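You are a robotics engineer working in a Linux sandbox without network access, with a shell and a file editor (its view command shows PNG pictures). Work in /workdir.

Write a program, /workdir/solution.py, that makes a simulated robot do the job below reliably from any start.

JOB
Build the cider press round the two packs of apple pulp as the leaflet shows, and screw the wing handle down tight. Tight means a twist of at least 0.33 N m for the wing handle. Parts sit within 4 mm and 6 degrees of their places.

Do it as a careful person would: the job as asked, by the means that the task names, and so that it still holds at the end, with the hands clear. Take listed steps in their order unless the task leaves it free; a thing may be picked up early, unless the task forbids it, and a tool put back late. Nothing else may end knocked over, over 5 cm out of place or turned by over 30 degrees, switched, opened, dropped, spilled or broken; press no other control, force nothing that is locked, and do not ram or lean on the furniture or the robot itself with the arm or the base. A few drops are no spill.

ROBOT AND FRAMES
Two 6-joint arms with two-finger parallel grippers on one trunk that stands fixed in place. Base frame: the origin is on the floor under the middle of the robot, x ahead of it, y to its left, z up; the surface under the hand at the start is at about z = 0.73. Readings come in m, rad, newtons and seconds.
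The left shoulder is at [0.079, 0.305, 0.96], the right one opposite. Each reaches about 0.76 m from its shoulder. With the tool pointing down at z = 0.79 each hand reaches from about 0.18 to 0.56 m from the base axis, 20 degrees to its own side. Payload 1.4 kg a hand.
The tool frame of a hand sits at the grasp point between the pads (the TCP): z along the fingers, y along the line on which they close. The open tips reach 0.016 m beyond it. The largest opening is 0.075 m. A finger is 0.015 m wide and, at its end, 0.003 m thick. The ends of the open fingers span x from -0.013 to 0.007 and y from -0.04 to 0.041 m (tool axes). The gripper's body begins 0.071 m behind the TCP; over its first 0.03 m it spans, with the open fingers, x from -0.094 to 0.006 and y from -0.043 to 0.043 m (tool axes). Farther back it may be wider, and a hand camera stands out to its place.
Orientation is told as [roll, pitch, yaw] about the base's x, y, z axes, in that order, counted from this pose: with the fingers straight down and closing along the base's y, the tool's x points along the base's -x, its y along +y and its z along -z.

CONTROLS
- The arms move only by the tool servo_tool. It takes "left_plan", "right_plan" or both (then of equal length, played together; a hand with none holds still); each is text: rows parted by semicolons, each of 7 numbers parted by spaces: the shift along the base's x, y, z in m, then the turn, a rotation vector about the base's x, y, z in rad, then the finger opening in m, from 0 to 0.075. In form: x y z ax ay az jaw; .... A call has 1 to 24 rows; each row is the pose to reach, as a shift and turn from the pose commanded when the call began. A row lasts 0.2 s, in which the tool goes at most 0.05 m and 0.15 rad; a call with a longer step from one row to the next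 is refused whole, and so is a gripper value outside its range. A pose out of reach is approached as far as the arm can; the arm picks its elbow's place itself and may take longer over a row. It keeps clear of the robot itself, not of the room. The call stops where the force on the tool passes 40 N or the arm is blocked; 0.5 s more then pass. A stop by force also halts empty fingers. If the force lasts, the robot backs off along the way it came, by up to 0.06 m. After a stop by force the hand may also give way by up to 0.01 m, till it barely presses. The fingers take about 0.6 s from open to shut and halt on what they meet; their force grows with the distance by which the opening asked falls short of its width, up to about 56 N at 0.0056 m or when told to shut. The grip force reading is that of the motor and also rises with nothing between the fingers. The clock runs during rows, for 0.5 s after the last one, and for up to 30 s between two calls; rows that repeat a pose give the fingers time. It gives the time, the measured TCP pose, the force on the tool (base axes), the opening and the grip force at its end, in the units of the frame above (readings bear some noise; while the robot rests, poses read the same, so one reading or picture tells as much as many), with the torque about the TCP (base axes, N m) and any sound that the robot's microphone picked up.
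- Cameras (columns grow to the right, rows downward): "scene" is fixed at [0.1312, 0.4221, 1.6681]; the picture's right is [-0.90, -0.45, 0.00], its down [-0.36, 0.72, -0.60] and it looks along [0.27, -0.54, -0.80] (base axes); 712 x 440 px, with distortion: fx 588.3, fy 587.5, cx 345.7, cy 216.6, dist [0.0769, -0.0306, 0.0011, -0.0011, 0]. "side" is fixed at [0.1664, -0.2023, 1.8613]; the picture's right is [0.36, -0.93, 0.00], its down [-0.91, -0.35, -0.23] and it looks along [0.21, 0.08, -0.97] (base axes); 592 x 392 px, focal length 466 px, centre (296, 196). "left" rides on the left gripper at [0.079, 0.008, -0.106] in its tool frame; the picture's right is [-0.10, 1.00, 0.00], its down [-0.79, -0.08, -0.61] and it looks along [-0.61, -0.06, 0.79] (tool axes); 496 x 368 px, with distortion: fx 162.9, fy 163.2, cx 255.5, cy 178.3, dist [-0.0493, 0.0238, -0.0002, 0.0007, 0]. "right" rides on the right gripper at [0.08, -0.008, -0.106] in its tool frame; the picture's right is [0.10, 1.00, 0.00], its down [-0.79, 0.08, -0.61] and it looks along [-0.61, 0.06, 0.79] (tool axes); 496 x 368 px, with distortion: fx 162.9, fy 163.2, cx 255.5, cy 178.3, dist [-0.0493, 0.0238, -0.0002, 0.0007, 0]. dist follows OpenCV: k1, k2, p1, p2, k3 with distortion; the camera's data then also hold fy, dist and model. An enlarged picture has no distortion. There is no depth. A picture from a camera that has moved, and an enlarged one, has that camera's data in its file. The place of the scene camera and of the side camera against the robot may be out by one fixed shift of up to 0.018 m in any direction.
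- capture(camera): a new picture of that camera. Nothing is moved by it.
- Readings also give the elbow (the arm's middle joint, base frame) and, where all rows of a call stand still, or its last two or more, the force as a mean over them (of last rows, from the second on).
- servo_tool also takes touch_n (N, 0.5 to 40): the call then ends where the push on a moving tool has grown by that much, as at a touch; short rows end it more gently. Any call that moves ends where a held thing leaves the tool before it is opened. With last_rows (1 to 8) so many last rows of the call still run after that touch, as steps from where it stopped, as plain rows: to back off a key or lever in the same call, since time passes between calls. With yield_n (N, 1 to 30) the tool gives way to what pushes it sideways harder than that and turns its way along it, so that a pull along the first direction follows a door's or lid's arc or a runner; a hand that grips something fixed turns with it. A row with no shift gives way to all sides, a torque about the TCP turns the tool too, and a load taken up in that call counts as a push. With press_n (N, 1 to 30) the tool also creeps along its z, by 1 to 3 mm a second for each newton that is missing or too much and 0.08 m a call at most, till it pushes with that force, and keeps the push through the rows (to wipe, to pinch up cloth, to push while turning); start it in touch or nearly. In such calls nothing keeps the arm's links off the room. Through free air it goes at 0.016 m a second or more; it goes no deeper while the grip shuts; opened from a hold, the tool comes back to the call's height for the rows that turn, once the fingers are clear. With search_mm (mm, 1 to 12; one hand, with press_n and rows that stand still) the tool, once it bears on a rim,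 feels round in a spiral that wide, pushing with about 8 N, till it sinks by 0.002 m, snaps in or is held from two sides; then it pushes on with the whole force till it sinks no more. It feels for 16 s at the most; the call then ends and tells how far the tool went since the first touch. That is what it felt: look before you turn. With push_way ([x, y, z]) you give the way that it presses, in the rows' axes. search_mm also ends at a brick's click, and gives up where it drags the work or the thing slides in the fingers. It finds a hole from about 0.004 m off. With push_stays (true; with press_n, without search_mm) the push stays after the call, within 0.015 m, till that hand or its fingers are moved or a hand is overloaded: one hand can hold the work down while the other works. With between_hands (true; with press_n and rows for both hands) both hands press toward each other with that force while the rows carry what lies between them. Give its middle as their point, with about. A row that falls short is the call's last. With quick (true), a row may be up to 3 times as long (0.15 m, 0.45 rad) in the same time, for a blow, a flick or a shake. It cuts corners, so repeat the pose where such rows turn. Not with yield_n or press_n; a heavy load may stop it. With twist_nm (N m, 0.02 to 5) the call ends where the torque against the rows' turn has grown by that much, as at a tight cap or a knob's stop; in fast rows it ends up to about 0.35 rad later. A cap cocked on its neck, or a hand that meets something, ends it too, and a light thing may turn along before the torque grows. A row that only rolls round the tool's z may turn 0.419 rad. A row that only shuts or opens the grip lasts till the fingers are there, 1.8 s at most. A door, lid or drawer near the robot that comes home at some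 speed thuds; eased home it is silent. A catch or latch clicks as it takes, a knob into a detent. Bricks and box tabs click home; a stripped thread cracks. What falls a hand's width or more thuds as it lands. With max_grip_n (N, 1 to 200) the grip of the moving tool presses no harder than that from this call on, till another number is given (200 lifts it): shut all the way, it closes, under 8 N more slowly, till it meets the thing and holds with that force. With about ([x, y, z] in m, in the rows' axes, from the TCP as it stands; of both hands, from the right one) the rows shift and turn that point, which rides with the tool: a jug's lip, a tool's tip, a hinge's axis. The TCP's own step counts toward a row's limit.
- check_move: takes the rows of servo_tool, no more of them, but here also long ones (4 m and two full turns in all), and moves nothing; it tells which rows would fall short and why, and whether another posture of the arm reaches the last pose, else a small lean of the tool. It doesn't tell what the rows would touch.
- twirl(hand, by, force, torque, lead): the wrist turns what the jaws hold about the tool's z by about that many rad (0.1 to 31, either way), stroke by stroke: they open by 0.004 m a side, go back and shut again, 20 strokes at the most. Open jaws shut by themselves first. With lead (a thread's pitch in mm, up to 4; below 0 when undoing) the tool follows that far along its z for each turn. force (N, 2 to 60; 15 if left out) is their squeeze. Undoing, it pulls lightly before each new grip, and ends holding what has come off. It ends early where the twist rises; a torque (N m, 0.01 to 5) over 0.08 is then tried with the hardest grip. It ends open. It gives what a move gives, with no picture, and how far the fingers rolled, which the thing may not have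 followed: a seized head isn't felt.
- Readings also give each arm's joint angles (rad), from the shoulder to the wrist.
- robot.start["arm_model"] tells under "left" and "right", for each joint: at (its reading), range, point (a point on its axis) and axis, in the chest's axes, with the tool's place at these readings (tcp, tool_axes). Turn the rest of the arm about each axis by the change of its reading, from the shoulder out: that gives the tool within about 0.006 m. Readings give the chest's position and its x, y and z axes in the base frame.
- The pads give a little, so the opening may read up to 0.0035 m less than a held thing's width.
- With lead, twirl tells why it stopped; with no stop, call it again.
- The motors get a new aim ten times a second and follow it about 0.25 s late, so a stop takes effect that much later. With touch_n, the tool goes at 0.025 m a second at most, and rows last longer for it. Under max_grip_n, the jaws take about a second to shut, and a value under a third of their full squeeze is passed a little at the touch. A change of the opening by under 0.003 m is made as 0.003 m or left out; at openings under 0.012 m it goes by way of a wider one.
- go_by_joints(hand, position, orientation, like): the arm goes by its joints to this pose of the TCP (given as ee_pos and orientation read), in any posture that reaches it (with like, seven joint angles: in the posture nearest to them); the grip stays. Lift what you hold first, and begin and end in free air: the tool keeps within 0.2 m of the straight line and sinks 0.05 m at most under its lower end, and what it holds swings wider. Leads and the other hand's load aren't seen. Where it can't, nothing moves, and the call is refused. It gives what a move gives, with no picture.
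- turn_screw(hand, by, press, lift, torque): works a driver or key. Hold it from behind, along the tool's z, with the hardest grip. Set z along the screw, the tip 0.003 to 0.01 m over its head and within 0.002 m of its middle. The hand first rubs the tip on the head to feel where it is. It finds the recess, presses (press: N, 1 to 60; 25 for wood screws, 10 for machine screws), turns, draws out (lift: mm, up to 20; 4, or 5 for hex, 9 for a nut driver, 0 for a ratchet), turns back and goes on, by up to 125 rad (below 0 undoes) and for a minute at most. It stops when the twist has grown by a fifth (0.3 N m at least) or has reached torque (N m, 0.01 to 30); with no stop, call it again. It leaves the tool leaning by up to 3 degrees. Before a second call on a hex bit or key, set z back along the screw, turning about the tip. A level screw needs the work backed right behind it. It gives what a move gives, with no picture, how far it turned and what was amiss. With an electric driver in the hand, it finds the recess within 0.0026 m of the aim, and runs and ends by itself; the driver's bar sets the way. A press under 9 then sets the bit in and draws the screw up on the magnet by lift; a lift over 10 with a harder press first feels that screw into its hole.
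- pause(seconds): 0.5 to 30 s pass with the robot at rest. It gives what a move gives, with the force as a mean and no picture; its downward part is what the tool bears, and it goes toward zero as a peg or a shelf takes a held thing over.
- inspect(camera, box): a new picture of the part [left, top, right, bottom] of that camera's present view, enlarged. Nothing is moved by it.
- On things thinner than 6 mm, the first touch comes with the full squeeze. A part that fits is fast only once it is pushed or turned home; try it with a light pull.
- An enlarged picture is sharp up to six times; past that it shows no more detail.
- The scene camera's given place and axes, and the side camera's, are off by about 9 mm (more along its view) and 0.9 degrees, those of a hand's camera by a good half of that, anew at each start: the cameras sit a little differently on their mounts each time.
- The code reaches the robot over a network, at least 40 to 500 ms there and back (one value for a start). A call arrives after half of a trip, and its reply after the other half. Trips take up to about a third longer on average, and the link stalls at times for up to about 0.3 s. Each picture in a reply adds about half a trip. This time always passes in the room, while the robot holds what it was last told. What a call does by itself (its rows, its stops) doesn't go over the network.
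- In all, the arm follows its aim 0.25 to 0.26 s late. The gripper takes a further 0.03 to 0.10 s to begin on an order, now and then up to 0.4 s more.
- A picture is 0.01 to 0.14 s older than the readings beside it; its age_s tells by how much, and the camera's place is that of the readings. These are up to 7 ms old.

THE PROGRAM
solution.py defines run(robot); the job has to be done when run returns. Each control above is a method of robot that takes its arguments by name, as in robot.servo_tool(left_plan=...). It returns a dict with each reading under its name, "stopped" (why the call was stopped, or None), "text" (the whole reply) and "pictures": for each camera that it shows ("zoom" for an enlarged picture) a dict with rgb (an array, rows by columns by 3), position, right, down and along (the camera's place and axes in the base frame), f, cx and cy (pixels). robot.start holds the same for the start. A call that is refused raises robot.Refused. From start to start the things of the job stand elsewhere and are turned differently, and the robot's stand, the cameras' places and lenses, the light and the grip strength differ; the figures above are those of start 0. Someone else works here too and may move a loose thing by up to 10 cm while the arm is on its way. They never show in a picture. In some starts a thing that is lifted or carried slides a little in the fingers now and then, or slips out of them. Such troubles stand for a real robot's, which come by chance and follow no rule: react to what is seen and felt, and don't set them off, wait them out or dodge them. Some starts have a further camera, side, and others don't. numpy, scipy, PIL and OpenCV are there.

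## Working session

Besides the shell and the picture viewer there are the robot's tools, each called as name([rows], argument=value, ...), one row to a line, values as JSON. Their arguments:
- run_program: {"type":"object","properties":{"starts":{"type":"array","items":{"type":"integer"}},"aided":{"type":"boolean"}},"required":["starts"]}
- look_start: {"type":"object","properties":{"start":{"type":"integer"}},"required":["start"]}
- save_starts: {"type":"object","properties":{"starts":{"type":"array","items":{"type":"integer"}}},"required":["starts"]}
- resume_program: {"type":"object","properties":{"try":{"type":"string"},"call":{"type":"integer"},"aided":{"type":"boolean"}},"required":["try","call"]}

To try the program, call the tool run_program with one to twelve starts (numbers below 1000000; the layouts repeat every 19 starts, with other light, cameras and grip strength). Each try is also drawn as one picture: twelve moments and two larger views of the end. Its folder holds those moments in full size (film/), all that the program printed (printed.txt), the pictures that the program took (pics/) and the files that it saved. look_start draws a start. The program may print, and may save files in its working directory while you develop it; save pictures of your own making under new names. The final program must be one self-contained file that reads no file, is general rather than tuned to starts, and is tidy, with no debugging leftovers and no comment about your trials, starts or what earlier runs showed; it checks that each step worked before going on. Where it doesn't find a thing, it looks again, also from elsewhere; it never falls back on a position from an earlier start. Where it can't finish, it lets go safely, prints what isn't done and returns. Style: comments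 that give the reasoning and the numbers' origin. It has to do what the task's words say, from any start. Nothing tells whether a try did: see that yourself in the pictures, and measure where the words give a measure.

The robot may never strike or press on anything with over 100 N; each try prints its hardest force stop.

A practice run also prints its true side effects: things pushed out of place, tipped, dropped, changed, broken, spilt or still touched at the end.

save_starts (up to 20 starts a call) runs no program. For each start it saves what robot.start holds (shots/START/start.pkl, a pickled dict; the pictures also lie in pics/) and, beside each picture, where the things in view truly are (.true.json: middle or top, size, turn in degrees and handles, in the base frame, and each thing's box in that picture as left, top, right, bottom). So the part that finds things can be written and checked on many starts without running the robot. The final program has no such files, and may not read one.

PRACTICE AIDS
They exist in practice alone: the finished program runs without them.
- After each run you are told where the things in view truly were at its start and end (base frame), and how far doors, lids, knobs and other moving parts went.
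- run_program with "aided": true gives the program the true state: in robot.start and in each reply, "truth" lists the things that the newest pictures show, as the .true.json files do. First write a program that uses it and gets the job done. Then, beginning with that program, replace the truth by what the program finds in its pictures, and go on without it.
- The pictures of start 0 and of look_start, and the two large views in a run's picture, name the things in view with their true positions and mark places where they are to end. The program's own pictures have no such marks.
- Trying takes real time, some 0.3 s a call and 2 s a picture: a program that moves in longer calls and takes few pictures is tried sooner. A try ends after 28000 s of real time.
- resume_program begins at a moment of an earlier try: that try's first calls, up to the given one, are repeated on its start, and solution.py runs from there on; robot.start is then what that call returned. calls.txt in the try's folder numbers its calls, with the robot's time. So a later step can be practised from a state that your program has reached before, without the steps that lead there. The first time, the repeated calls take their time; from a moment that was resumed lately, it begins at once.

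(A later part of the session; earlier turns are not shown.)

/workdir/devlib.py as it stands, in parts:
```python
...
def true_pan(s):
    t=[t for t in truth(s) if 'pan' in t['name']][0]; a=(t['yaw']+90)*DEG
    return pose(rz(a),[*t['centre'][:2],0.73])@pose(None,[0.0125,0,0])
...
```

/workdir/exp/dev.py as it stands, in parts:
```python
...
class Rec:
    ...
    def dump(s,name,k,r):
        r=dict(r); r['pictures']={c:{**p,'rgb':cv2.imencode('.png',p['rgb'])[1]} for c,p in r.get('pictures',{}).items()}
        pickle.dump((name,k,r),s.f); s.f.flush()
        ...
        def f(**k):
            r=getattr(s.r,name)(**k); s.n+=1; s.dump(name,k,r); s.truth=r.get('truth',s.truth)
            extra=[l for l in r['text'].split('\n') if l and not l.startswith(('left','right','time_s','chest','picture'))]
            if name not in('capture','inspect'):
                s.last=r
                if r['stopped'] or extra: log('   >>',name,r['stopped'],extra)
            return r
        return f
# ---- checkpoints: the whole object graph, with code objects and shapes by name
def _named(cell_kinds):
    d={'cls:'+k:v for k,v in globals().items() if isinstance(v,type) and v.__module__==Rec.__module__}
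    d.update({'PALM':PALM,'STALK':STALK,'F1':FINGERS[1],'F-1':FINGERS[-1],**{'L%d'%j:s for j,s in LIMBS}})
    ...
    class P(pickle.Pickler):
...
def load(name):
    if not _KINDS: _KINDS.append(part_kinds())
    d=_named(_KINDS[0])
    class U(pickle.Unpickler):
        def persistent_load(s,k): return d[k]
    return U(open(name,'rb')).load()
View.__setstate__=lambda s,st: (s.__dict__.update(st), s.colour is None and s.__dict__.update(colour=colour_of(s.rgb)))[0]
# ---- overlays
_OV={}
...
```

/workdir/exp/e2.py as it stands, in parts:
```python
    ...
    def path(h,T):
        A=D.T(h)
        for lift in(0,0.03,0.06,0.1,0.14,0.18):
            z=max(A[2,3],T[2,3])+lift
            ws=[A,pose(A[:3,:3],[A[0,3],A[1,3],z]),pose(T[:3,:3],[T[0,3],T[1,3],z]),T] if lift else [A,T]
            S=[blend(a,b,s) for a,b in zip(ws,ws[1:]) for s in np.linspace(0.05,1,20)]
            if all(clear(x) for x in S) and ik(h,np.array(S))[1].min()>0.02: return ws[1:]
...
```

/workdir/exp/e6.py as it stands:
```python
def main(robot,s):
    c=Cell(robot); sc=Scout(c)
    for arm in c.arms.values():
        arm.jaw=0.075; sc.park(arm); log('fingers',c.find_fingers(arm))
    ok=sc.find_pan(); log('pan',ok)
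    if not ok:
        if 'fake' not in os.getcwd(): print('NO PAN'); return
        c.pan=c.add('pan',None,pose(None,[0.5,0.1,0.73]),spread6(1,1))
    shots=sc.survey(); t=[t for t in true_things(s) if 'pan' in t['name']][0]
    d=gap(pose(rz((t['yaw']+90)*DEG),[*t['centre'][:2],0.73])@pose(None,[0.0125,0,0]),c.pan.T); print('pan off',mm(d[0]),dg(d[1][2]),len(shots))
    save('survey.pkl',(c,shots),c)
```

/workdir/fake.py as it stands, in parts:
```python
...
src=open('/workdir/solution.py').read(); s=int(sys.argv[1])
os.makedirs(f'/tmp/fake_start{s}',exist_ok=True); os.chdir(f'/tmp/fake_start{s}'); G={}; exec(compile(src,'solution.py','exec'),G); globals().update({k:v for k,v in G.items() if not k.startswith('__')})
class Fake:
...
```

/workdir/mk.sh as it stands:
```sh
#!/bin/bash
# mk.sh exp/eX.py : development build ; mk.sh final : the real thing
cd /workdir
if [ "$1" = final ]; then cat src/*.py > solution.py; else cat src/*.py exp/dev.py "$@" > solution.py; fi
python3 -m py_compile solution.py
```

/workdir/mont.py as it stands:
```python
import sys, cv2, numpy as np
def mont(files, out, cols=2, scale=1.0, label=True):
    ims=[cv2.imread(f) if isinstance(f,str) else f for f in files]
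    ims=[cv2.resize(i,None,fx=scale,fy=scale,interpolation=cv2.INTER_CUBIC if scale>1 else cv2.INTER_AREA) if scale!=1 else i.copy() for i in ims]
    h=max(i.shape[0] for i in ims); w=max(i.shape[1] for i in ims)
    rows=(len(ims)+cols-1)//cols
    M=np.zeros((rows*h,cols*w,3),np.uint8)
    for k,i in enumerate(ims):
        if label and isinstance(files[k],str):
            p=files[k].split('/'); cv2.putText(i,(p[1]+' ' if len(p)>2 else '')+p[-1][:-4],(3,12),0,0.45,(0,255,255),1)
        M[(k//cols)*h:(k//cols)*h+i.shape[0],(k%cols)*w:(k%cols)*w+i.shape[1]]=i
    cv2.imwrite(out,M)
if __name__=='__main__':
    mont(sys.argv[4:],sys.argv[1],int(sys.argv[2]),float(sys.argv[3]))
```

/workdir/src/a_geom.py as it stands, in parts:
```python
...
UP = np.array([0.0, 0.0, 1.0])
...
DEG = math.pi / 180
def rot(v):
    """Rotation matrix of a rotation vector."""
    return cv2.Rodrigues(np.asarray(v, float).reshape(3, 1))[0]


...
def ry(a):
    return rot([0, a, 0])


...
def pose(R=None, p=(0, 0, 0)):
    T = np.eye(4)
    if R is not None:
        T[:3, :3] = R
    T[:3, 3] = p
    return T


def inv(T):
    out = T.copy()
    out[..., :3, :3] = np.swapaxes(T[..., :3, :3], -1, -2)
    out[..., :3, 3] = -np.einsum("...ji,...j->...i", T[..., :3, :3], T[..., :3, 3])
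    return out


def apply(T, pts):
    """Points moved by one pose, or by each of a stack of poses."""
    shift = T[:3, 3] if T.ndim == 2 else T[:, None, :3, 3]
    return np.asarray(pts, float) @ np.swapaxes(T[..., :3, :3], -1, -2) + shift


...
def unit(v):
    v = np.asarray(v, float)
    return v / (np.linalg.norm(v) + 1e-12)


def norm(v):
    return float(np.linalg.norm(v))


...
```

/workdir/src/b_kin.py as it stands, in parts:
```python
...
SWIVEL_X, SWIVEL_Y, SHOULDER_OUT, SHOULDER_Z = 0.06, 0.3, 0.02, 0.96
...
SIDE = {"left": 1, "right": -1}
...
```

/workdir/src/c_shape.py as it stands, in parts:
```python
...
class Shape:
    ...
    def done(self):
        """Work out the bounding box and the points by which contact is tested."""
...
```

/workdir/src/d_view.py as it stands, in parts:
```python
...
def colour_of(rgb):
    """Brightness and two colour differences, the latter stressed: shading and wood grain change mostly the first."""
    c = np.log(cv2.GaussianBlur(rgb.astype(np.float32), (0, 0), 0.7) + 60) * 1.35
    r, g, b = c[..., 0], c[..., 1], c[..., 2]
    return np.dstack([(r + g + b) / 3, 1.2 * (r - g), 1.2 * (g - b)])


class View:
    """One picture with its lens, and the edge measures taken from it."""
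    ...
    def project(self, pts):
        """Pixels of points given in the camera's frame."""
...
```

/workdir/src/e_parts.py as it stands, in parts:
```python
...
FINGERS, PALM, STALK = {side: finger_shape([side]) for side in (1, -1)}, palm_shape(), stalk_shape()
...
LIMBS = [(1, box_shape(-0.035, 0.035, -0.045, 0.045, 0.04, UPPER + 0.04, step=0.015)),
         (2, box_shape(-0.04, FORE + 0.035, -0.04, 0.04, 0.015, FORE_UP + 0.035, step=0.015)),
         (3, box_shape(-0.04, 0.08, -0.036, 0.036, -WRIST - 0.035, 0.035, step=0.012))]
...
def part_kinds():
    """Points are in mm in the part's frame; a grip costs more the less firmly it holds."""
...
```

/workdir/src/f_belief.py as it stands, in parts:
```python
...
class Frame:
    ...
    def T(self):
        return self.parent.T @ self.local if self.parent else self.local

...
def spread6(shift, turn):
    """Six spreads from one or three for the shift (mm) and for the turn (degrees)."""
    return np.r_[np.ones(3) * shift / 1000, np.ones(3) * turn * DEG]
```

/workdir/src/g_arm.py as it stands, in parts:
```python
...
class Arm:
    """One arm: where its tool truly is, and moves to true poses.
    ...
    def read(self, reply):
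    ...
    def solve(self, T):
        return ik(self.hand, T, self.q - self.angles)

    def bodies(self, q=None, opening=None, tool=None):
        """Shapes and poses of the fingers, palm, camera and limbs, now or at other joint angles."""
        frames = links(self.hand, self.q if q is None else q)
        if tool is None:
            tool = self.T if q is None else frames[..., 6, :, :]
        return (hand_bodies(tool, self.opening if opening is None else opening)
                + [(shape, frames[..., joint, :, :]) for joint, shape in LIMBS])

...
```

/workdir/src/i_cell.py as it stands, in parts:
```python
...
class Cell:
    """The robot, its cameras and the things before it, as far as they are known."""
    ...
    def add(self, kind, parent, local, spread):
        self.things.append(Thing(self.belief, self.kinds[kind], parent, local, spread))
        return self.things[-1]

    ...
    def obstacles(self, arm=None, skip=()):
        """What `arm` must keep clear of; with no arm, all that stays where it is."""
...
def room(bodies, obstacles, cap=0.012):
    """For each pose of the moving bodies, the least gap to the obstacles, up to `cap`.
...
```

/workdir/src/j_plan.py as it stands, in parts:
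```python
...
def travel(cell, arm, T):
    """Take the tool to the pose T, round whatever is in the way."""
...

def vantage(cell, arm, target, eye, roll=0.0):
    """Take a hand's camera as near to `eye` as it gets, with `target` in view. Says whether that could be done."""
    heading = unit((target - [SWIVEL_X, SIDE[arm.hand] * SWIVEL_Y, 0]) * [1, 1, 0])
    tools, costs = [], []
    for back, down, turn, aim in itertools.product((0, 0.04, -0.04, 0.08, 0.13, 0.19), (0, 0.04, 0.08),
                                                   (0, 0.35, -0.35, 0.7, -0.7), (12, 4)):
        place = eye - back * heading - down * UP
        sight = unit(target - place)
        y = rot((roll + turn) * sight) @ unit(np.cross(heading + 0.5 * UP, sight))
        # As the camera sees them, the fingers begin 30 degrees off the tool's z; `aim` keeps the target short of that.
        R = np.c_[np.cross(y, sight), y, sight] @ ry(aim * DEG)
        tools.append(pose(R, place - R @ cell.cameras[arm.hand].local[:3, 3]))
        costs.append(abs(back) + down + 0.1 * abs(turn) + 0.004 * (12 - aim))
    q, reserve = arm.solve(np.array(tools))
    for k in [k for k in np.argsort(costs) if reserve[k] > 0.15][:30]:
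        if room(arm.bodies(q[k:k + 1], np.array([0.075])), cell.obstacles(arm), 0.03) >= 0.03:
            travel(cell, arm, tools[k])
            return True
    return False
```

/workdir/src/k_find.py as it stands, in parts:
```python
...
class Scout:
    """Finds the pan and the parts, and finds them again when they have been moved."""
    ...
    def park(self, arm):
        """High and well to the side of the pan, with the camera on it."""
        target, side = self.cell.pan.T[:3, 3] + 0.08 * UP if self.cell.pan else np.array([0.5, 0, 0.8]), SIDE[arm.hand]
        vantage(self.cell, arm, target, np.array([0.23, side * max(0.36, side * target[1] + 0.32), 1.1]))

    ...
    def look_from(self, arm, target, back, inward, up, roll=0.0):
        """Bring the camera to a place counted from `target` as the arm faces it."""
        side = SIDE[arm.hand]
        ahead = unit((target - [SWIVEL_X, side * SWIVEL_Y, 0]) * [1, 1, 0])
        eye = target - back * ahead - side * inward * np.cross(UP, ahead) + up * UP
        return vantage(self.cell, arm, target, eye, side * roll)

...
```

```bash
cd /workdir && cat devlib.py /tmp/feas.py /tmp/old_work.py exp/e5.py
```

```text
import pickle,glob,json,sys,os
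for _f in sorted(glob.glob('/workdir/src/*.py')): exec(compile(open(_f).read(),_f,'exec'))
from mont import mont
np.set_printoptions(precision=4,suppress=True,linewidth=170)
def loadpics(run):
    log,pics=pickle.load(open(glob.glob(f'/workdir/runs/{run}*/log.pkl')[0],'rb'))
    for p in pics: p['rgb']=cv2.imdecode(p['png'],1)
    return log,pics
def samples(v,shape,T,occ=(),idx=None):
    """T: part in camera frame"""
    eye=inv(T)[:3,3]; P,Dn,ids,sharp=shape.outline(eye)
    Pc=apply(T,P); px=v.project(Pc); t=v.project(Pc+1e-4*Dn@T[:3,:3].T)-px; L=np.linalg.norm(t,axis=1)
    n=(t/(L[:,None]+1e-12))[:,::-1]*[-1,1]
    if idx is None:
        Ps=apply(T,sharp); dist=np.linalg.norm(Ps,axis=1)
        ok=v.inside(px)&(Pc[:,2]>0.02)&(L>0.25e-4*v.focal[0]/Pc[:,2])
        for sh,To in [(shape,T)]+list(occ):
            Ti=inv(To); ok&=sh.depth(Ti[:3,3],(Ps/dist[:,None])@Ti[:3,:3].T,0.0006)>dist-0.0012
        idx=np.nonzero(ok)[0]
    return Pc[idx],px[idx],n[idx],idx
def jac(v,Pc,c):
    px=v.project(Pc); J=[]
    for k in range(6):
        e=np.eye(3)[k%3]*1e-6
        J.append((v.project(Pc+(e if k<3 else np.cross(e,Pc-c)))-px)/1e-6)
    return np.stack(J,-1)
def bump(T,d,c): return shifted(turned(T,d[3:],c),d[:3])
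def match1(v,px,n,sig):
    off,s=v.edges_near(px,n,int(2.5*sig+2)); w=s*np.exp(-0.5*(off/sig)**2); k=w.argmax(1); r=np.arange(len(px))
    return off[r,k],w[r,k]
def refine(v,shape,T,sigs=(6,4,3,2,1.5,1.2,1.2),occ=(),prior=(0.02,0.2)):
    for sig in sigs:
        Pc,px,n,_=samples(v,shape,T,occ)
        if len(px)<10: return T,0
        c=Pc.mean(0); J=np.einsum('nij,ni->nj',jac(v,Pc,c),n); r,w=match1(v,px,n,sig)
        T=bump(T,np.linalg.solve(J.T@(J*w[:,None])/sig**2+np.diag(np.repeat(prior,3)**-2.),J.T@(w*r)/sig**2),c)
    return T,w.mean()
def draw(v,items,scale=1.0,label='',occ=(),gamma=1.0):
    im=cv2.resize((255*(v.rgb[:,:,::-1]/255.)**gamma).astype(np.uint8),None,fx=scale,fy=scale,interpolation=cv2.INTER_CUBIC)
    for k,(sh,T) in enumerate(items):
        Pc,px,n,_=samples(v,sh,T,[x for j,x in enumerate(items) if j!=k]+list(occ))
        for p in (px+.5)*scale-.5: cv2.circle(im,(int(round(p[0]*16)),int(round(p[1]*16))),8,(0,255,0),-1,cv2.LINE_AA,4)
    cv2.putText(im,label,(3,15),0,0.6,(0,255,255),2); return im
def rectify(v,T,o,a,b,ext,res=0.0002,grid=0.01,gamma=0.7):
    """T part in camera; plane o+s*a+t*b; ext=(s0,s1,t0,t1); t upward in picture"""
    s=np.arange(ext[0],ext[1],res); t=np.arange(ext[3],ext[2],-res); S,Tt=np.meshgrid(s,t)
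    P=np.array(o)+S[...,None]*np.array(a)+Tt[...,None]*np.array(b)
    im=cv2.remap(v.rgb[:,:,::-1].copy(),v.project(apply(T,P)).astype(np.float32),None,cv2.INTER_CUBIC)
    im=(255*(im/255.)**gamma).astype(np.uint8); ov=im.copy()
    for g in np.arange(np.ceil(ext[0]/grid),ext[1]/grid):
        x=int(round((g*grid-ext[0])/res)); cv2.line(ov,(x,0),(x,9999),(255,255,0),1); cv2.putText(im,'%d'%round(g*grid*1000),(x+1,10),0,0.35,(255,255,255))
    for g in np.arange(np.ceil(ext[2]/grid),ext[3]/grid):
        y=int(round((ext[3]-g*grid)/res)); cv2.line(ov,(0,y),(9999,y),(255,255,0),1); cv2.putText(im,'%d'%round(g*grid*1000),(1,y-1),0,0.35,(255,255,255))
    return cv2.addWeighted(im,0.7,ov,0.3,0)
def truth(s):
    d={}
    for f in glob.glob(f'/workdir/shots/{s}/pics/*.true.json'):
        for t in json.load(open(f))['things']: d[(t['name'],tuple(t['centre']))]=t
    return list(d.values())
def true_pan(s):
    t=[t for t in truth(s) if 'pan' in t['name']][0]; a=(t['yaw']+90)*DEG
    return pose(rz(a),[*t['centre'][:2],0.73])@pose(None,[0.0125,0,0])
def recs(run):
    f=open(glob.glob(f'/workdir/runs/{run}*/rec.pkl')[0],'rb'); out=[]
    while True:
        try: out.append(pickle.load(f))
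        except EOFError: return out
def recview(R,n):
    p=dict(next(iter(R[n][2]['pictures'].values()))); p['rgb']=cv2.imdecode(p['rgb'],1); return View(p)
def fitparams(make,P,free,obs,sigs=(3,2,1.5,1.2,1.2),prior=0.003):
    """make(P)->Shape ; obs=[[view,X,occluders]]; poses are refined too. Samples are matched by nearest point when counts differ."""
    from scipy.spatial import cKDTree
    P=dict(P); P0=dict(P)
    for sig in sigs:
        sh=make(P); shs=[make({**P,k:P[k]+2e-5}) for k in free]; m=len(free)
        A=np.eye(m)/prior**2; b=-np.array([P[k]-P0[k] for k in free])/prior**2; keep=[]
        for o in obs:
            v,X,occ=o; Pc,px,n,idx=samples(v,sh,X,occ)
            if len(px)<10: continue
            c=Pc.mean(0); J=np.einsum('nij,ni->nj',jac(v,Pc,c),n); r,w=match1(v,px,n,sig); w=w/sig**2/5
            eye=inv(X)[:3,3]; K=[]
            for s2 in shs:
                Q=apply(X,s2.outline(eye)[0]); d,j=cKDTree(Q).query(Pc); K.append(np.where(d<2e-4,((v.project(Q[j])-px)*n).sum(1)/2e-5,0))
            K=np.array(K).T; H=J.T@(J*w[:,None])+np.diag(np.repeat([.01,.1],3)**-2.); B=J.T@(K*w[:,None]); g=J.T@(w*r); Hi=np.linalg.inv(H)
            A+=K.T@(K*w[:,None])-B.T@Hi@B; b+=K.T@(w*r)-B.T@Hi@g; keep.append((o,Hi,B,g,c,(w*sig**2*5).mean()))
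        d=np.linalg.solve(A,b)
        for k,x in zip(free,d): P[k]+=x
        for o,Hi,B,g,c,_ in keep: o[1]=bump(o[1],Hi@(g-B@d),c)
    sd=np.sqrt(np.diag(np.linalg.inv(A)))
    print(' '.join('%s=%.1f(%.1f)'%(k,P[k]*1000,s*1000) for k,s in zip(free,sd)),'q %.3f'%np.mean([k[-1] for k in keep])); return P
import sys; sys.path.insert(0,'/workdir')
from devlib import *
import time
class R: pass
def cell_of(s):
    r=R(); r.start=pickle.load(open(f'/workdir/shots/{s}/start.pkl','rb')); c=Cell(r)
    c.pan=c.add('pan',None,true_pan(s),spread6(1,1)); sp=spread6(1,1); st=[]
    names={'oak stave':'stave','pack of apple pulp':'pack','half round plate':'plate','basket hoop':'hoop','bridge block':'block','thrust collar':'collar'}
    for t in truth(s):
        k=names.get(t['name'])
        if not k: continue
        if t['tilt']>40: continue
        off={'pack':0.0282,'plate':0.0295}.get(k,0)
        c.add(k,None,pose(rz((t['yaw']+90)*DEG),[*t['centre'][:2],0.739])@pose(None,[-off,0,0]),sp)
        if k=='stave': st.append(c.things[-1].T)
    c.add('rack',None,pose(st[0][:3,:3],[*np.mean([T[:2,3] for T in st],0),0.73]),sp)
    return c
def desc(arm,T):
    z=T[:3,2]; return '%s t%d az%d'%(arm.hand[0],math.degrees(math.acos(-z[2])),math.degrees(math.atan2(z[1],z[0])))
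if __name__=='__main__':
  for s in map(int,sys.argv[1:]):
    t0=time.time(); c=cell_of(s); print('==',s,np.round(c.pan.T[:2,3],2),{k:len(getattr(v,'tools',[])) for k,v in c.kinds.items()} if s==2 else '')
    for seat in seats():
        cands=[t for t in c.things if t.name==seat.kind and not t.fitted]
        if not cands: 
            th=c.add(seat.kind,None,pose(None,[0.35,-0.45,0.739]),spread6(1,1))
        else: th=min(cands,key=lambda t:t.T[0,3]+0.1*t.T[1,3])
        k=th.kind; out=[]
        for arm in c.arms.values():
            pl=placings(c,arm,th,seat,k.tools,k.widths); pk=pickups(c,arm,th,np.arange(len(k.tools)))
            tot=pl.cost+pk.cost+k.costs; i=tot.argmin(); j=(pl.cost+k.costs).argmin()
            out.append('%s: direct %.1f pick %.1f place %.1f'%(arm.hand[0],tot[i],(pk.cost+k.costs).min(),(pl.cost+k.costs).min())+(' [w%d z%d drop%d %s]'%(k.widths[i]*1000,k.tools[i][2,3]*1000,pl.ways[i][1]*1000,desc(arm,c.pan.T@pl.ways[i][0]@k.tools[i])) if np.isfinite(tot[i]) else ''))
        print(seat.kind,round(yaw_of(seat.local)/DEG),' | '.join(out),'%.0fs'%(time.time()-t0))
        th.local=c.pan.T@seat.local; th.fitted=True
# ------------------------------------------------------------------ handling
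class Worker:
    """Takes, carries and seats parts."""

    def __init__(self, cell):
        self.cell = cell

    def travel(self, arm, T):
        """Take the tool to the pose T, round whatever is in the way."""
        q, reserve = arm.solve(T)
        path = route(self.cell, arm, q) if reserve > 0 else None
        if path is None:
            raise Trouble(f"no free way for the {arm.hand} arm")
        arm.follow(path)

    def grasp(self, arm, thing, grip, width, opening, off):
        cell = self.cell
        arm.fingers(opening)
        self.travel(arm, shifted(thing.T @ grip, off))
        thing.loosen(spread6([1, 1, 0.2], [0.2, 0.2, 1]))
        cell.measure(thing, arm, grip[:3, 3], 0.0012, 2)
        arm.settle(shifted(thing.T @ grip, off), 0.002)
        arm.settle(thing.T @ grip)
        arm.fingers(0)
        log('grasp', thing.name, 'gap', mm(arm.opening), 'width', mm(width), REC.last[arm.hand+'_grasp_force'])
        if not width - 0.006 < arm.opening < width + 0.003:
            raise Trouble(f"the fingers missed the {thing.name}")
        self.hold(arm, thing, grip)

    def hold(self, arm, thing, grip):
        """Closing, the pads have centred the thing and turned it flat against them."""
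        thing.attach(arm)
        arm.held = thing
        thing.loosen(spread6([1, 4, 1], [4, 2, 4]), arm.T)
        A = adjoint(inv(grip))
        firm = 1 / spread6([4, 0.5, 4], [0.7, 6, 0.7]) ** 2
        self.cell.belief.fuse(thing, arm, inv(grip), A.T @ np.diag(firm) @ A)

    def let_go(self, arm, parent, opening, off):
        thing = arm.held
        arm.fingers(opening)
        thing.attach(parent)
        arm.held = None
        arm.line(shifted(arm.T, off))


def survey(c,w):
    P=c.pan.T[:3,3]+[0,0,0.06]
    for h,arm in c.arms.items():
        arm.fingers(0.075); q=np.array([SIDE[h]*0.6,-0.3,0.2,-0.3,0,0]); arm.follow([arm.q+s*(q-arm.q) for s in np.linspace(0,1,20)[1:]])
        log('fingers',c.find_fingers(arm))
    for name in c.cameras:
        if name not in SIDE: c.look(c.cameras[name],[c.pan])
    for h,arm in c.arms.items():
        cam=c.cameras[h]; home=arm.T; s=SIDE[h]; base=np.array([0.06,0.3*s,0]); u=unit((P-base)*[1,1,0]); v=np.cross(UP,u)
        for back,side,up,roll in ((0.2,0,0.33,0),(0.16,0.14,0.27,0.7),(0.16,-0.14,0.27,-0.7),(0.28,0,0.22,0)):
            for more in np.arange(0,0.3,0.03):
                T=viewpoint(cam,P-(back+more)*u+side*v+up*UP,P,roll); q,r=arm.solve(T)
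                if r>0.2: break
            if r<0.1: continue
            w.travel(arm,T); c.look(cam,[c.pan])
        w.travel(arm,home)
        log(h,'offs',dg(arm.errors[:6]),'sag',arm.errors[6:12],'mount',mm(cam.local[:3,3]))
def fetch(c,w,arm,th,seat):
    k=th.kind; pl=placings(c,arm,th,seat,k.tools,k.widths); pk=pickups(c,arm,th,np.nonzero(np.isfinite(pl.cost))[0])
    tot=pl.cost+pk.cost+k.costs; i=tot.argmin(); log('plan',th.name,tot[i],mm(k.widths[i]),mm(k.tools[i][:3,3]),k.tools[i][:3,2])
    grip,op,off=pk.ways[i]; w.grasp(arm,th,grip,k.widths[i],op,off); arm.line(shifted(arm.T,0.04*UP)); arm.width=k.widths[i]
    th.loosen(spread6(0.5,1),arm.T); c.measure(th,arm,np.zeros(3),0.001,2)
    return pl.ways[i]
def state(c,arm,th,local,tag):
    d,r=gap(c.pan.T@local,th.T); R=(c.pan.T@local)[:3,:3]; log(tag,'off',mm(d@R),dg(r@R),'F',arm.force,'aim-read',mm(gap(arm.reading,arm.aim)[0]),'gap',mm(arm.opening))
def seat_it(c,w,arm,th,seat,way,release=True):
    local,drop,op,off=way; at=lambda h,d=np.zeros(3): shifted(c.pan.T@local,h*UP+d)@inv(th.local)
    w.travel(arm,at(seat.entry+0.01))
    for _ in range(2):
        th.loosen(spread6(0.3,0.3),arm.T); c.measure(th,c.pan,np.zeros(3),0.0004,3); state(c,arm,th,local,'measured')
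        arm.settle(at(seat.entry+0.005),0.0006,th.local[:3,3]); state(c,arm,th,local,'settled')
    ex=(c.pan.T@local)[:3,0]
    arm.line(at(seat.entry-0.004),0.003); state(c,arm,th,local,'down')
    height=lambda: th.T[2,3]-(c.pan.T@local)[2,3]
    for a in (0.0015,0.003):
        if height()<seat.entry-0.002: break
        A=arm.aim; arm.run([shifted(A,ex*a*s) for s in (0.5,1,0.5,0,-.5,-1,-.5,0)]); state(c,arm,th,local,'wiggle')
    if not release: return
    arm.line(shifted(arm.T,(drop-height())*UP),0.005); state(c,arm,th,local,'home')
    c.measure(th,c.pan,np.zeros(3),0.0002,1); state(c,arm,th,local,'home seen')
    w.let_go(arm,c.pan,op,off); th.reset(c.pan,local,spread6(2,1.5)); th.fitted=True
    c.measure(th,c.pan,np.zeros(3),0.0005,3); state(c,arm,th,local,'released')
def main(robot,s):
    c=Cell(robot); seed_truth(c,s); w=Worker(c); survey(c,w); S=seats(); L,R=c.arms['left'],c.arms['right']
    near=lambda k: min([t for t in c.things if t.name==k and not t.fitted],key=lambda t:t.T[0,3]+0.1*t.T[1,3])
    for seat in (S[0],S[1],S[2],S[5]):
        th=near(seat.kind); way=fetch(c,w,L,th,seat); seat_it(c,w,L,th,seat,way)
```

View /workdir/start0/pics/000_scene.png

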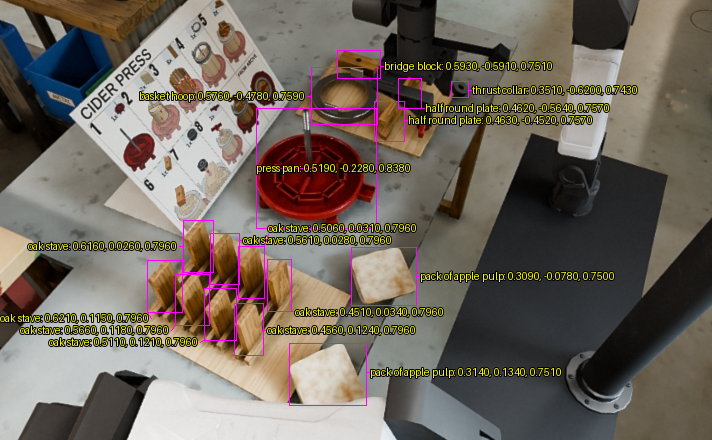

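```bash
cd /workdir && ls runs shots; python3 - <<'E'
import pickle,numpy as np
np.set_printoptions(precision=2,suppress=True)
from devlib import *
for s in list(range(27))+[38,57,1000,1001,1002,1003,50000,50001,50002]:
    st=pickle.load(open(f'shots/{s}/start.pkl','rb')); P=st['pictures']
    print(s,np.round(true_pan(s)[:2,3],2),'scene',np.round(P['scene']['position'],2),P['scene']['rgb'].shape[:2],round(P['scene']['f']),'side',np.round(P['side']['position'],2) if 'side' in P else None,P['left']['rgb'].shape[:2],round(P['left']['f']),np.round(st['chest position'],3))
E
```

```text
runs:
002_start0
004_start2
005_start2
006_start18
007_start2
008_start2

shots:
0
1
10
1000
1001
1002
1003
11
12
13
14
15
16
17
18
19
2
20
21
22
23
24
25
26
3
38
4
5
50000
50001
50002
57
6
7
8
9
999990
999991
999992
0 [ 0.53 -0.23] scene [0.13 0.42 1.67] (440, 712) 588 side [ 0.17 -0.2   1.86] (368, 496) 163 [ 0.   -0.    0.96]
1 [ 0.43 -0.  ] scene [0.88 0.24 1.64] (440, 712) 542 side [ 0.21 -0.28  1.77] (368, 496) 163 [-0.   -0.    0.96]
2 [ 0.51 -0.13] scene [-0.02 -0.66  1.95] (440, 712) 572 side [ 0.1  -0.01  2.16] (368, 496) 163 [-0.   -0.    0.96]
3 [0.48 0.04] scene [-0.03 -0.37  1.67] (440, 712) 424 side [ 0.31 -0.08  2.2 ] (368, 496) 163 [-0.   -0.    0.96]
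4 [0.54 0.03] scene [ 0.29 -0.45  1.64] (440, 712) 363 side [ 0.1  -0.1   2.12] (368, 496) 163 [ 0.   -0.    0.96]
5 [ 0.47 -0.01] scene [ 1.39 -0.33  1.6 ] (440, 712) 591 side [ 0.23 -0.05  1.8 ] (368, 496) 163 [ 0.   -0.    0.96]
6 [0.55 0.2 ] scene [0.17 0.75 1.55] (440, 712) 496 side [ 0.24 -0.07  1.75] (368, 496) 163 [-0.   -0.    0.96]
7 [0.47 0.15] scene [0.98 0.5  1.41] (440, 712) 566 side [ 0.23 -0.16  1.71] (368, 496) 163 [-0.   -0.    0.96]
8 [ 0.52 -0.21] scene [0.15 0.46 1.64] (440, 712) 445 side [ 0.12 -0.32  1.82] (368, 496) 163 [ 0.   -0.    0.96]
9 [0.52 0.11] scene [ 0.87 -0.5   1.43] (440, 712) 434 side [ 0.23 -0.17  1.79] (368, 496) 163 [-0.    0.    0.96]
10 [ 0.55 -0.25] scene [ 0.45 -0.96  1.42] (440, 712) 408 side [ 0.21 -0.21  1.86] (368, 496) 163 [-0.   -0.    0.96]
11 [ 0.54 -0.02] scene [ 0.57 -0.56  1.62] (440, 712) 388 side [0.06 0.01 1.77] (368, 496) 163 [-0.    0.    0.96]
12 [0.46 0.14] scene [0.35 0.9  1.91] (440, 712) 591 side [0.1  0.32 1.76] (368, 496) 163 [0.   0.   0.96]
13 [0.51 0.2 ] scene [ 1.04 -0.41  1.41] (440, 712) 539 side [0.2  0.04 1.85] (368, 496) 163 [-0.    0.    0.96]
14 [0.49 0.02] scene [ 0.28 -0.74  1.37] (440, 712) 413 side [ 0.12 -0.16  1.76] (368, 496) 163 [ 0.   -0.    0.96]
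15 [0.44 0.15] scene [ 0.97 -0.15  1.44] (440, 712) 498 side [-0.02  1.13  1.64] (368, 496) 163 [0.   0.   0.96]
16 [0.49 0.18] scene [-0.11 -0.29  1.68] (440, 712) 536 side [0.03 0.22 2.2 ] (368, 496) 163 [-0.    0.    0.96]
17 [ 0.47 -0.07] scene [ 0.73 -0.51  1.59] (440, 712) 393 side [ 0.18 -0.35  1.77] (368, 496) 163 [-0.   -0.    0.96]
18 [0.54 0.07] scene [1.17 0.11 1.45] (440, 712) 591 side [ 0.04 -0.06  2.13] (368, 496) 163 [ 0.   -0.    0.96]
19 [ 0.53 -0.23] scene [1.08 0.06 1.58] (440, 712) 591 side [ 0.19 -0.23  1.86] (368, 496) 163 [-0.    0.    0.96]
20 [ 0.43 -0.  ] scene [1.09 0.04 1.46] (440, 712) 588 side [-0.01 -0.79  1.08] (368, 496) 163 [ 0.   -0.    0.96]
21 [ 0.51 -0.13] scene [ 0.66 -0.62  1.61] (440, 712) 372 side [ 0.1  -0.24  2.14] (368, 496) 163 [0.   0.   0.96]
22 [0.48 0.04] scene [0.45 0.85 1.39] (440, 712) 479 side [ 0.18 -0.08  1.84] (368, 496) 163 [ 0.   -0.    0.96]
23 [0.54 0.03] scene [ 0.09 -0.93  1.6 ] (440, 712) 587 side [ 0.25 -0.02  1.8 ] (368, 496) 163 [0.   0.   0.96]
24 [ 0.47 -0.01] scene [ 1.06 -0.23  1.48] (440, 712) 492 side [ 0.25 -0.19  1.78] (368, 496) 163 [ 0.   -0.    0.96]
25 [0.55 0.2 ] scene [0.21 0.71 1.59] (440, 712) 429 side [0.57 0.51 2.1 ] (368, 496) 163 [-0.    0.    0.96]
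26 [0.47 0.15] scene [0.94 0.21 1.56] (440, 712) 557 side [ 0.05 -0.17  2.05] (368, 496) 163 [ 0.   -0.    0.96]
38 [ 0.53 -0.23] scene [0.04 0.3  1.71] (440, 712) 480 side [ 0.19 -0.43  1.82] (368, 496) 163 [-0.   -0.    0.96]
57 [ 0.53 -0.23] scene [ 0.26 -0.92  1.46] (440, 712) 388 side [ 0.19 -0.14  1.87] (368, 496) 163 [-0.    0.    0.96]
1000 [0.46 0.14] scene [1.04 0.49 1.38] (440, 712) 585 side [0.21 0.08 1.8 ] (368, 496) 163 [-0.    0.    0.96]
1001 [0.51 0.2 ] scene [0.05 0.85 1.92] (440, 712) 591 side [ 0.4  -0.21  2.11] (368, 496) 163 [ 0.   -0.    0.96]
1002 [0.49 0.02] scene [ 0.3  -0.69  1.45] (440, 712) 390 side [0.35 0.17 1.82] (368, 496) 163 [-0.    0.    0.96]
1003 [0.44 0.15] scene [ 1.3  -0.1   1.62] (440, 712) 591 side [0.03 0.13 1.77] (368, 496) 163 [-0.    0.    0.96]
50000 [ 0.54 -0.02] scene [-0.14 -0.59  1.87] (440, 712) 591 side [ 0.21 -0.11  1.8 ] (368, 496) 163 [-0.   -0.    0.96]
50001 [0.46 0.14] scene [0.96 0.43 1.52] (440, 712) 542 side [ 0.21 -0.09  1.77] (368, 496) 163 [0.   0.   0.96]
50002 [0.51 0.2 ] scene [0.11 1.02 1.8 ] (440, 712) 591 side [ 0.07 -0.16  2.08] (368, 496) 163 [ 0.   -0.    0.96]
```

```bash
cd /workdir && python3 - <<'E'
import re
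p='exp/dev.py'; s=open(p).read()
a=s.index('# ---- checkpoints'); b=s.index('# ---- overlays')
s=s[:a]+'''# ---- checkpoints: the whole object graph, with code objects and shapes by name
exec(open('/workdir/exp/ckpt.py').read())
'''+s[b:]
open(p,'w').write(s)
open('exp/ckpt.py','w').write('''import pickle,copyreg,zlib
def _mine(c): return isinstance(c,type) and globals().get(c.__name__) is c and c.__module__==Arm.__module__
def _blank(c): return c.__new__(c)
def _view(d):
    v=View.__new__(View); v.__dict__.update(d); v.rgb=cv2.imdecode(v.rgb,1); v.colour=colour_of(v.rgb); return v
def _named(kinds):
    d={'cls:'+k:v for k,v in globals().items() if _mine(v)}
    d.update({'PALM':PALM,'STALK':STALK,'F1':FINGERS[1],'F-1':FINGERS[-1],**{'L%d'%j:s for j,s in LIMBS}})
    for k,v in kinds.items(): d['kind:'+k]=v; d['shape:'+k]=v.shape
    d['kinds']=kinds; d['robot']=globals().get('REC'); return d
class _Call:
    def __init__(s,f): s.f=f
    def __call__(s,*a): return s.f(*a)
_CALLS={'blank':_Call(_blank),'view':_Call(_view)}
def save(name,obj,cell):
    ids={id(v):k for k,v in {**_named(cell.kinds),**_CALLS}.items() if v is not None}
    class P(pickle.Pickler):
        def persistent_id(s,o): return ids.get(id(o))
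        def reducer_override(s,o):
            if type(o) is View: return _CALLS['view'],({**o.__dict__,'fields':{},'colour':None,'rgb':cv2.imencode('.png',o.rgb)[1]},)
            if _mine(type(o)): return _CALLS['blank'],(type(o),),o.__dict__
            return NotImplemented
    with open(name,'wb') as f: P(f).dump(obj)
_KINDS=[]
def load(name):
    if not _KINDS: _KINDS.append(part_kinds())
    d={**_named(_KINDS[0]),**_CALLS}
    class U(pickle.Unpickler):
        def persistent_load(s,k): return d.get(k)
    return U(open(name,'rb')).load()
''')
p='fake.py'; s=open(p).read(); s=s.replace("G={}; exec","G={'__name__':'solution'}; exec"); open(p,'w').write(s)
p='devlib.py'; s=open(p).read(); s=s.replace("from mont import mont","exec(open('/workdir/exp/ckpt.py').read())\nfrom mont import mont"); open(p,'w').write(s)

p='src/j_plan.py'; s=open(p).read()
a=s.index('def vantage')
s=s[:a]+'''def vantage(cell, arm, target, eye, roll=0.0):
    """Take a hand's camera as near to `eye` as it gets, with `target` in view. Says whether that could be done."""
    heading = unit((target - [SWIVEL_X, SIDE[arm.hand] * SWIVEL_Y, 0]) * [1, 1, 0])
    across = np.cross(UP, heading)
    aside = across * (across @ (eye - target))
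    tools, costs = [], []
    for back, down, give, turn, aim in itertools.product((0, 0.04, -0.04, 0.08, 0.13, 0.19), (0, 0.04, 0.08), (0, 0.3, 0.6),
                                                         (0, 0.35, -0.35, 0.7, -0.7), (12, 4)):
        place = eye - back * heading - down * UP - give * aside
        sight = unit(target - place)
        y = rot((roll + turn) * sight) @ unit(np.cross(heading + 0.5 * UP, sight))
        # As the camera sees them, the fingers begin 30 degrees off the tool's z; `aim` keeps the target short of that.
        R = np.c_[np.cross(y, sight), y, sight] @ ry(aim * DEG)
        tools.append(pose(R, place - R @ cell.cameras[arm.hand].local[:3, 3]))
        costs.append(abs(back) + down + 1.5 * give * norm(aside) + 0.1 * abs(turn) + 0.004 * (12 - aim))
    q, reserve = arm.solve(np.array(tools))
    for k in [k for k in np.argsort(costs) if reserve[k] > 0.15][:30]:
        if room(arm.bodies(q[k:k + 1], np.array([0.075])), cell.obstacles(arm), 0.03) >= 0.03:
            travel(cell, arm, tools[k])
            return True
    return False
'''
open(p,'w').write(s)
E
cat > /tmp/t1.py <<'E'
import sys; sys.path.insert(0,'/workdir'); sys.path.insert(0,'/tmp')
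from devlib import *
import devlib
class R: pass
for s in (0,6,1,4,10):
    r=R(); r.start=pickle.load(open(f'/workdir/shots/{s}/start.pkl','rb')); c=Cell(r); c.pan=c.add('pan',None,true_pan(s),spread6(1,1)); sc=Scout(c)
    def trav(cell,arm,T):
        cam=T@cell.cameras[arm.hand].local; L=cell.cameras[arm.hand].lens
        print(' ',arm.hand,'eye',np.round(cam[:3,3]-c.pan.T[:3,3],2),'q',np.round(arm.solve(T)[0],2),'pan px',np.round(L.project(apply(inv(cam),c.pan.T[:3,3]+[0,0,.04]))),'side',np.round(L.project(apply(inv(cam),c.pan.T[:3,3]+[-.04,.31*SIDE[arm.hand],.02]))))
    devlib.travel=trav; print(s,c.pan.T[:2,3])
    for hand,arm in c.arms.items():
        sc.park(arm); m=c.pan.T[:3,3]; sd=m+[0,.31*SIDE[hand],0]
        for place in ((0.14, -0.16, 0.34, 0.3), (0.24, 0, 0.33, 0), (0.14, 0.16, 0.34, -0.3)):
            if not sc.look_from(arm,(3*sd+m)/4,*place): print('  fail')
E
python3 /tmp/t1.py
```

```text
0 [ 0.5314 -0.2267]
  left eye [-0.3   0.59  0.37] q [ 0.2  -0.42  0.25 -0.21 -0.89 -1.16] pan px [257.  90.] side [295.   5.]
  left eye [-0.03  0.44  0.34] q [-0.38  0.66 -0.74 -0.2  -0.41 -1.22] pan px [268. 149.] side [228.  37.]
  left eye [-0.2   0.36  0.33] q [-0.58  0.4  -0.27 -0.54  0.01  0.02] pan px [194. 154.] side [281.  68.]
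  left eye [-0.2   0.17  0.3 ] q [-0.73  0.7  -0.63 -0.35  0.32  1.22] pan px [118.  51.] side [302. 107.]
  right eye [-0.31 -0.24  0.33] q [-0.71  0.05  0.07 -0.2   0.82  0.88] pan px [246.  87.] side [75. 49.]
  right eye [-0.18 -0.34  0.34] q [-0.49  0.4  -0.29 -0.34  0.27  1.23] pan px [303. 170.] side [236.  60.]
  right eye [-0.23 -0.16  0.33] q [-0.3   0.17  0.02 -0.61 -0.01 -0.02] pan px [371.  92.] side [211.  96.]
  right eye [-0.08 -0.04  0.34] q [-0.15  0.48 -0.41 -0.3  -0.27 -1.24] pan px [ 320. -129.] side [229. 130.]
6 [0.5475 0.2038]
  left eye [-0.33  0.25  0.37] q [ 0.56 -0.19  0.11 -0.23 -0.69 -1.  ] pan px [259.  87.] side [414. -40.]
  left eye [-0.18  0.35  0.34] q [ 0.43  0.44 -0.35 -0.33 -0.27 -1.23] pan px [211. 171.] side [271.  59.]
  left eye [-0.23  0.17  0.33] q [ 0.25  0.2  -0.02 -0.6   0.01  0.02] pan px [142.  97.] side [299.  94.]
  left eye [-0.09  0.04  0.34] q [ 0.1   0.52 -0.47 -0.28  0.27  1.24] pan px [ 179. -119.] side [283. 129.]
  right eye [-0.32 -0.56  0.37] q [-0.19 -0.43  0.26 -0.25  0.87  1.1 ] pan px [253.  89.] side [209.   1.]
  right eye [-0.04 -0.44  0.34] q [ 0.33  0.67 -0.77 -0.19  0.41  1.22] pan px [245. 150.] side [280.  34.]
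  right eye [-0.21 -0.35  0.33] q [ 0.53  0.41 -0.29 -0.54 -0.01 -0.02] pan px [319. 152.] side [227.  69.]
  right eye [-0.2  -0.16  0.3 ] q [ 0.68  0.71 -0.65 -0.34 -0.32 -1.22] pan px [396.  41.] side [208. 109.]
1 [ 0.4343 -0.0048]
  left eye [-0.2   0.36  0.37] q [ 0.08 -0.35  0.23 -0.24 -0.68 -0.99] pan px [258.  87.] side [ 372. -185.]
  left eye [-0.11  0.42  0.34] q [ 0.21  0.28 -0.19 -0.23 -0.48 -0.78] pan px [197. 128.] side [273.  27.]
  left eye [-0.24  0.28  0.33] q [-0.22 -0.28  0.44 -0.58  0.01  0.03] pan px [170. 136.] side [293.  78.]
  left eye [-0.17  0.1   0.34] q [-0.5   0.2  -0.06 -0.27  0.33  1.05] pan px [127.  53.] side [299. 104.]
  right eye [-0.2  -0.36  0.37] q [-0.25 -0.21  0.12 -0.2   0.86  0.8 ] pan px [251.  57.] side [  22. -237.]
  right eye [-0.11 -0.41  0.34] q [-0.23  0.28 -0.18 -0.24  0.48  0.78] pan px [315. 127.] side [236.  27.]
  right eye [-0.24 -0.27  0.33] q [ 0.2  -0.28  0.44 -0.58 -0.01 -0.03] pan px [342. 135.] side [217.  79.]
  right eye [-0.16 -0.1   0.34] q [ 0.59  0.32 -0.23 -0.22 -0.48 -0.81] pan px [390.  74.] side [210.  58.]
4 [0.5364 0.0265]
  left eye [-0.31  0.33  0.37] q [ 0.23 -0.23  0.16 -0.33 -0.72 -0.63] pan px [261.  88.] side [399.  -5.]
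  left eye [-0.13  0.4   0.34] q [ 0.17  0.5  -0.5  -0.23 -0.44 -0.97] pan px [211. 142.] side [265.  23.]
  left eye [-0.24  0.25  0.33] q [-0.11  0.09  0.11 -0.62  0.01  0.02] pan px [163. 129.] side [295.  82.]
  left eye [-0.15  0.09  0.34] q [-0.28  0.38 -0.28 -0.34  0.28  1.25] pan px [137. -33.] side [292. 121.]
  right eye [-0.31 -0.39  0.37] q [-0.23 -0.23  0.15 -0.28  0.77  0.7 ] pan px [249.  88.] side [131.  -0.]
  right eye [-0.11 -0.42  0.34] q [-0.05  0.53 -0.55 -0.21  0.44  0.96] pan px [291. 144.] side [251.  22.]
  right eye [-0.24 -0.28  0.33] q [ 0.22  0.12  0.08 -0.62 -0.01 -0.02] pan px [340. 136.] side [217.  78.]
  right eye [-0.17 -0.1   0.34] q [ 0.38  0.42 -0.33 -0.32 -0.28 -1.25] pan px [378. -11.] side [216. 118.]
10 [ 0.5465 -0.2508]
  left eye [-0.32  0.61  0.37] q [ 0.21 -0.43  0.25 -0.21 -0.91 -1.17] pan px [257.  90.] side [293.  12.]
  left eye [-0.03  0.44  0.3 ] q [-0.43  0.76 -0.73 -0.32 -0.31 -1.2 ] pan px [272. 173.] side [230.  71.]
  left eye [-0.2   0.36  0.33] q [-0.6   0.51 -0.45 -0.49  0.01  0.02] pan px [196. 155.] side [280.  68.]
  left eye [-0.24  0.2   0.34] q [-0.75  0.64 -0.67 -0.3   0.27  1.19] pan px [144.  63.] side [297. 106.]
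  right eye [-0.33 -0.23  0.37] q [-0.62 -0.24  0.17 -0.26  0.67  1.31] pan px [255.  88.] side [ 110. -124.]
  right eye [-0.19 -0.33  0.34] q [-0.52  0.5  -0.44 -0.3   0.27  1.22] pan px [305. 169.] side [235.  60.]
  right eye [-0.22 -0.15  0.33] q [-0.34  0.25 -0.08 -0.59 -0.01 -0.02] pan px [373.  88.] side [211.  98.]
  right eye [-0.07 -0.03  0.34] q [-0.19  0.58 -0.58 -0.24 -0.27 -1.23] pan px [ 312. -133.] side [230. 131.]
```

```bash
cd /workdir && ./mk.sh exp/e6.py && python3 fake.py 0 && tail -5 /tmp/fake_start0/log.txt && ls -la /tmp/fake_start0/
```

```text
pan off [-31.4 326.7   0. ] -6.0 10
3 s
 28   see 28 right pan q0.00 n174 s0 [-0. -0. -0.] [-0.  0.  0.] BAD
 31   see 31 right pan q0.00 n188 s0 [0. 0. 0.] [ 0. -0.  0.] BAD
 34   see 34 right pan q0.00 n124 s0 [-0.  0.  0.] [0. 0. 0.] BAD
 37   see 37 right pan q0.00 n187 s0 [-0. -0. -0.] [-0.  0. -0.] BAD
 39   see 39 right pan q0.00 n184 s0 [-0.  0.  0.] [0. 0. 0.] BAD
total 3108
drwxr-xr-x 3 agent agent    4096 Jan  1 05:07 .
drwxrwxrwt 8 root  root     4096 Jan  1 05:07 ..
-rw-r--r-- 1 agent agent     716 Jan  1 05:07 log.txt
drwxr-xr-x 2 agent agent    4096 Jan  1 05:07 ov
-rw-r--r-- 1 agent agent 1518889 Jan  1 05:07 rec.pkl
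-rw-r--r-- 1 agent agent 1644446 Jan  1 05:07 survey.pkl
```

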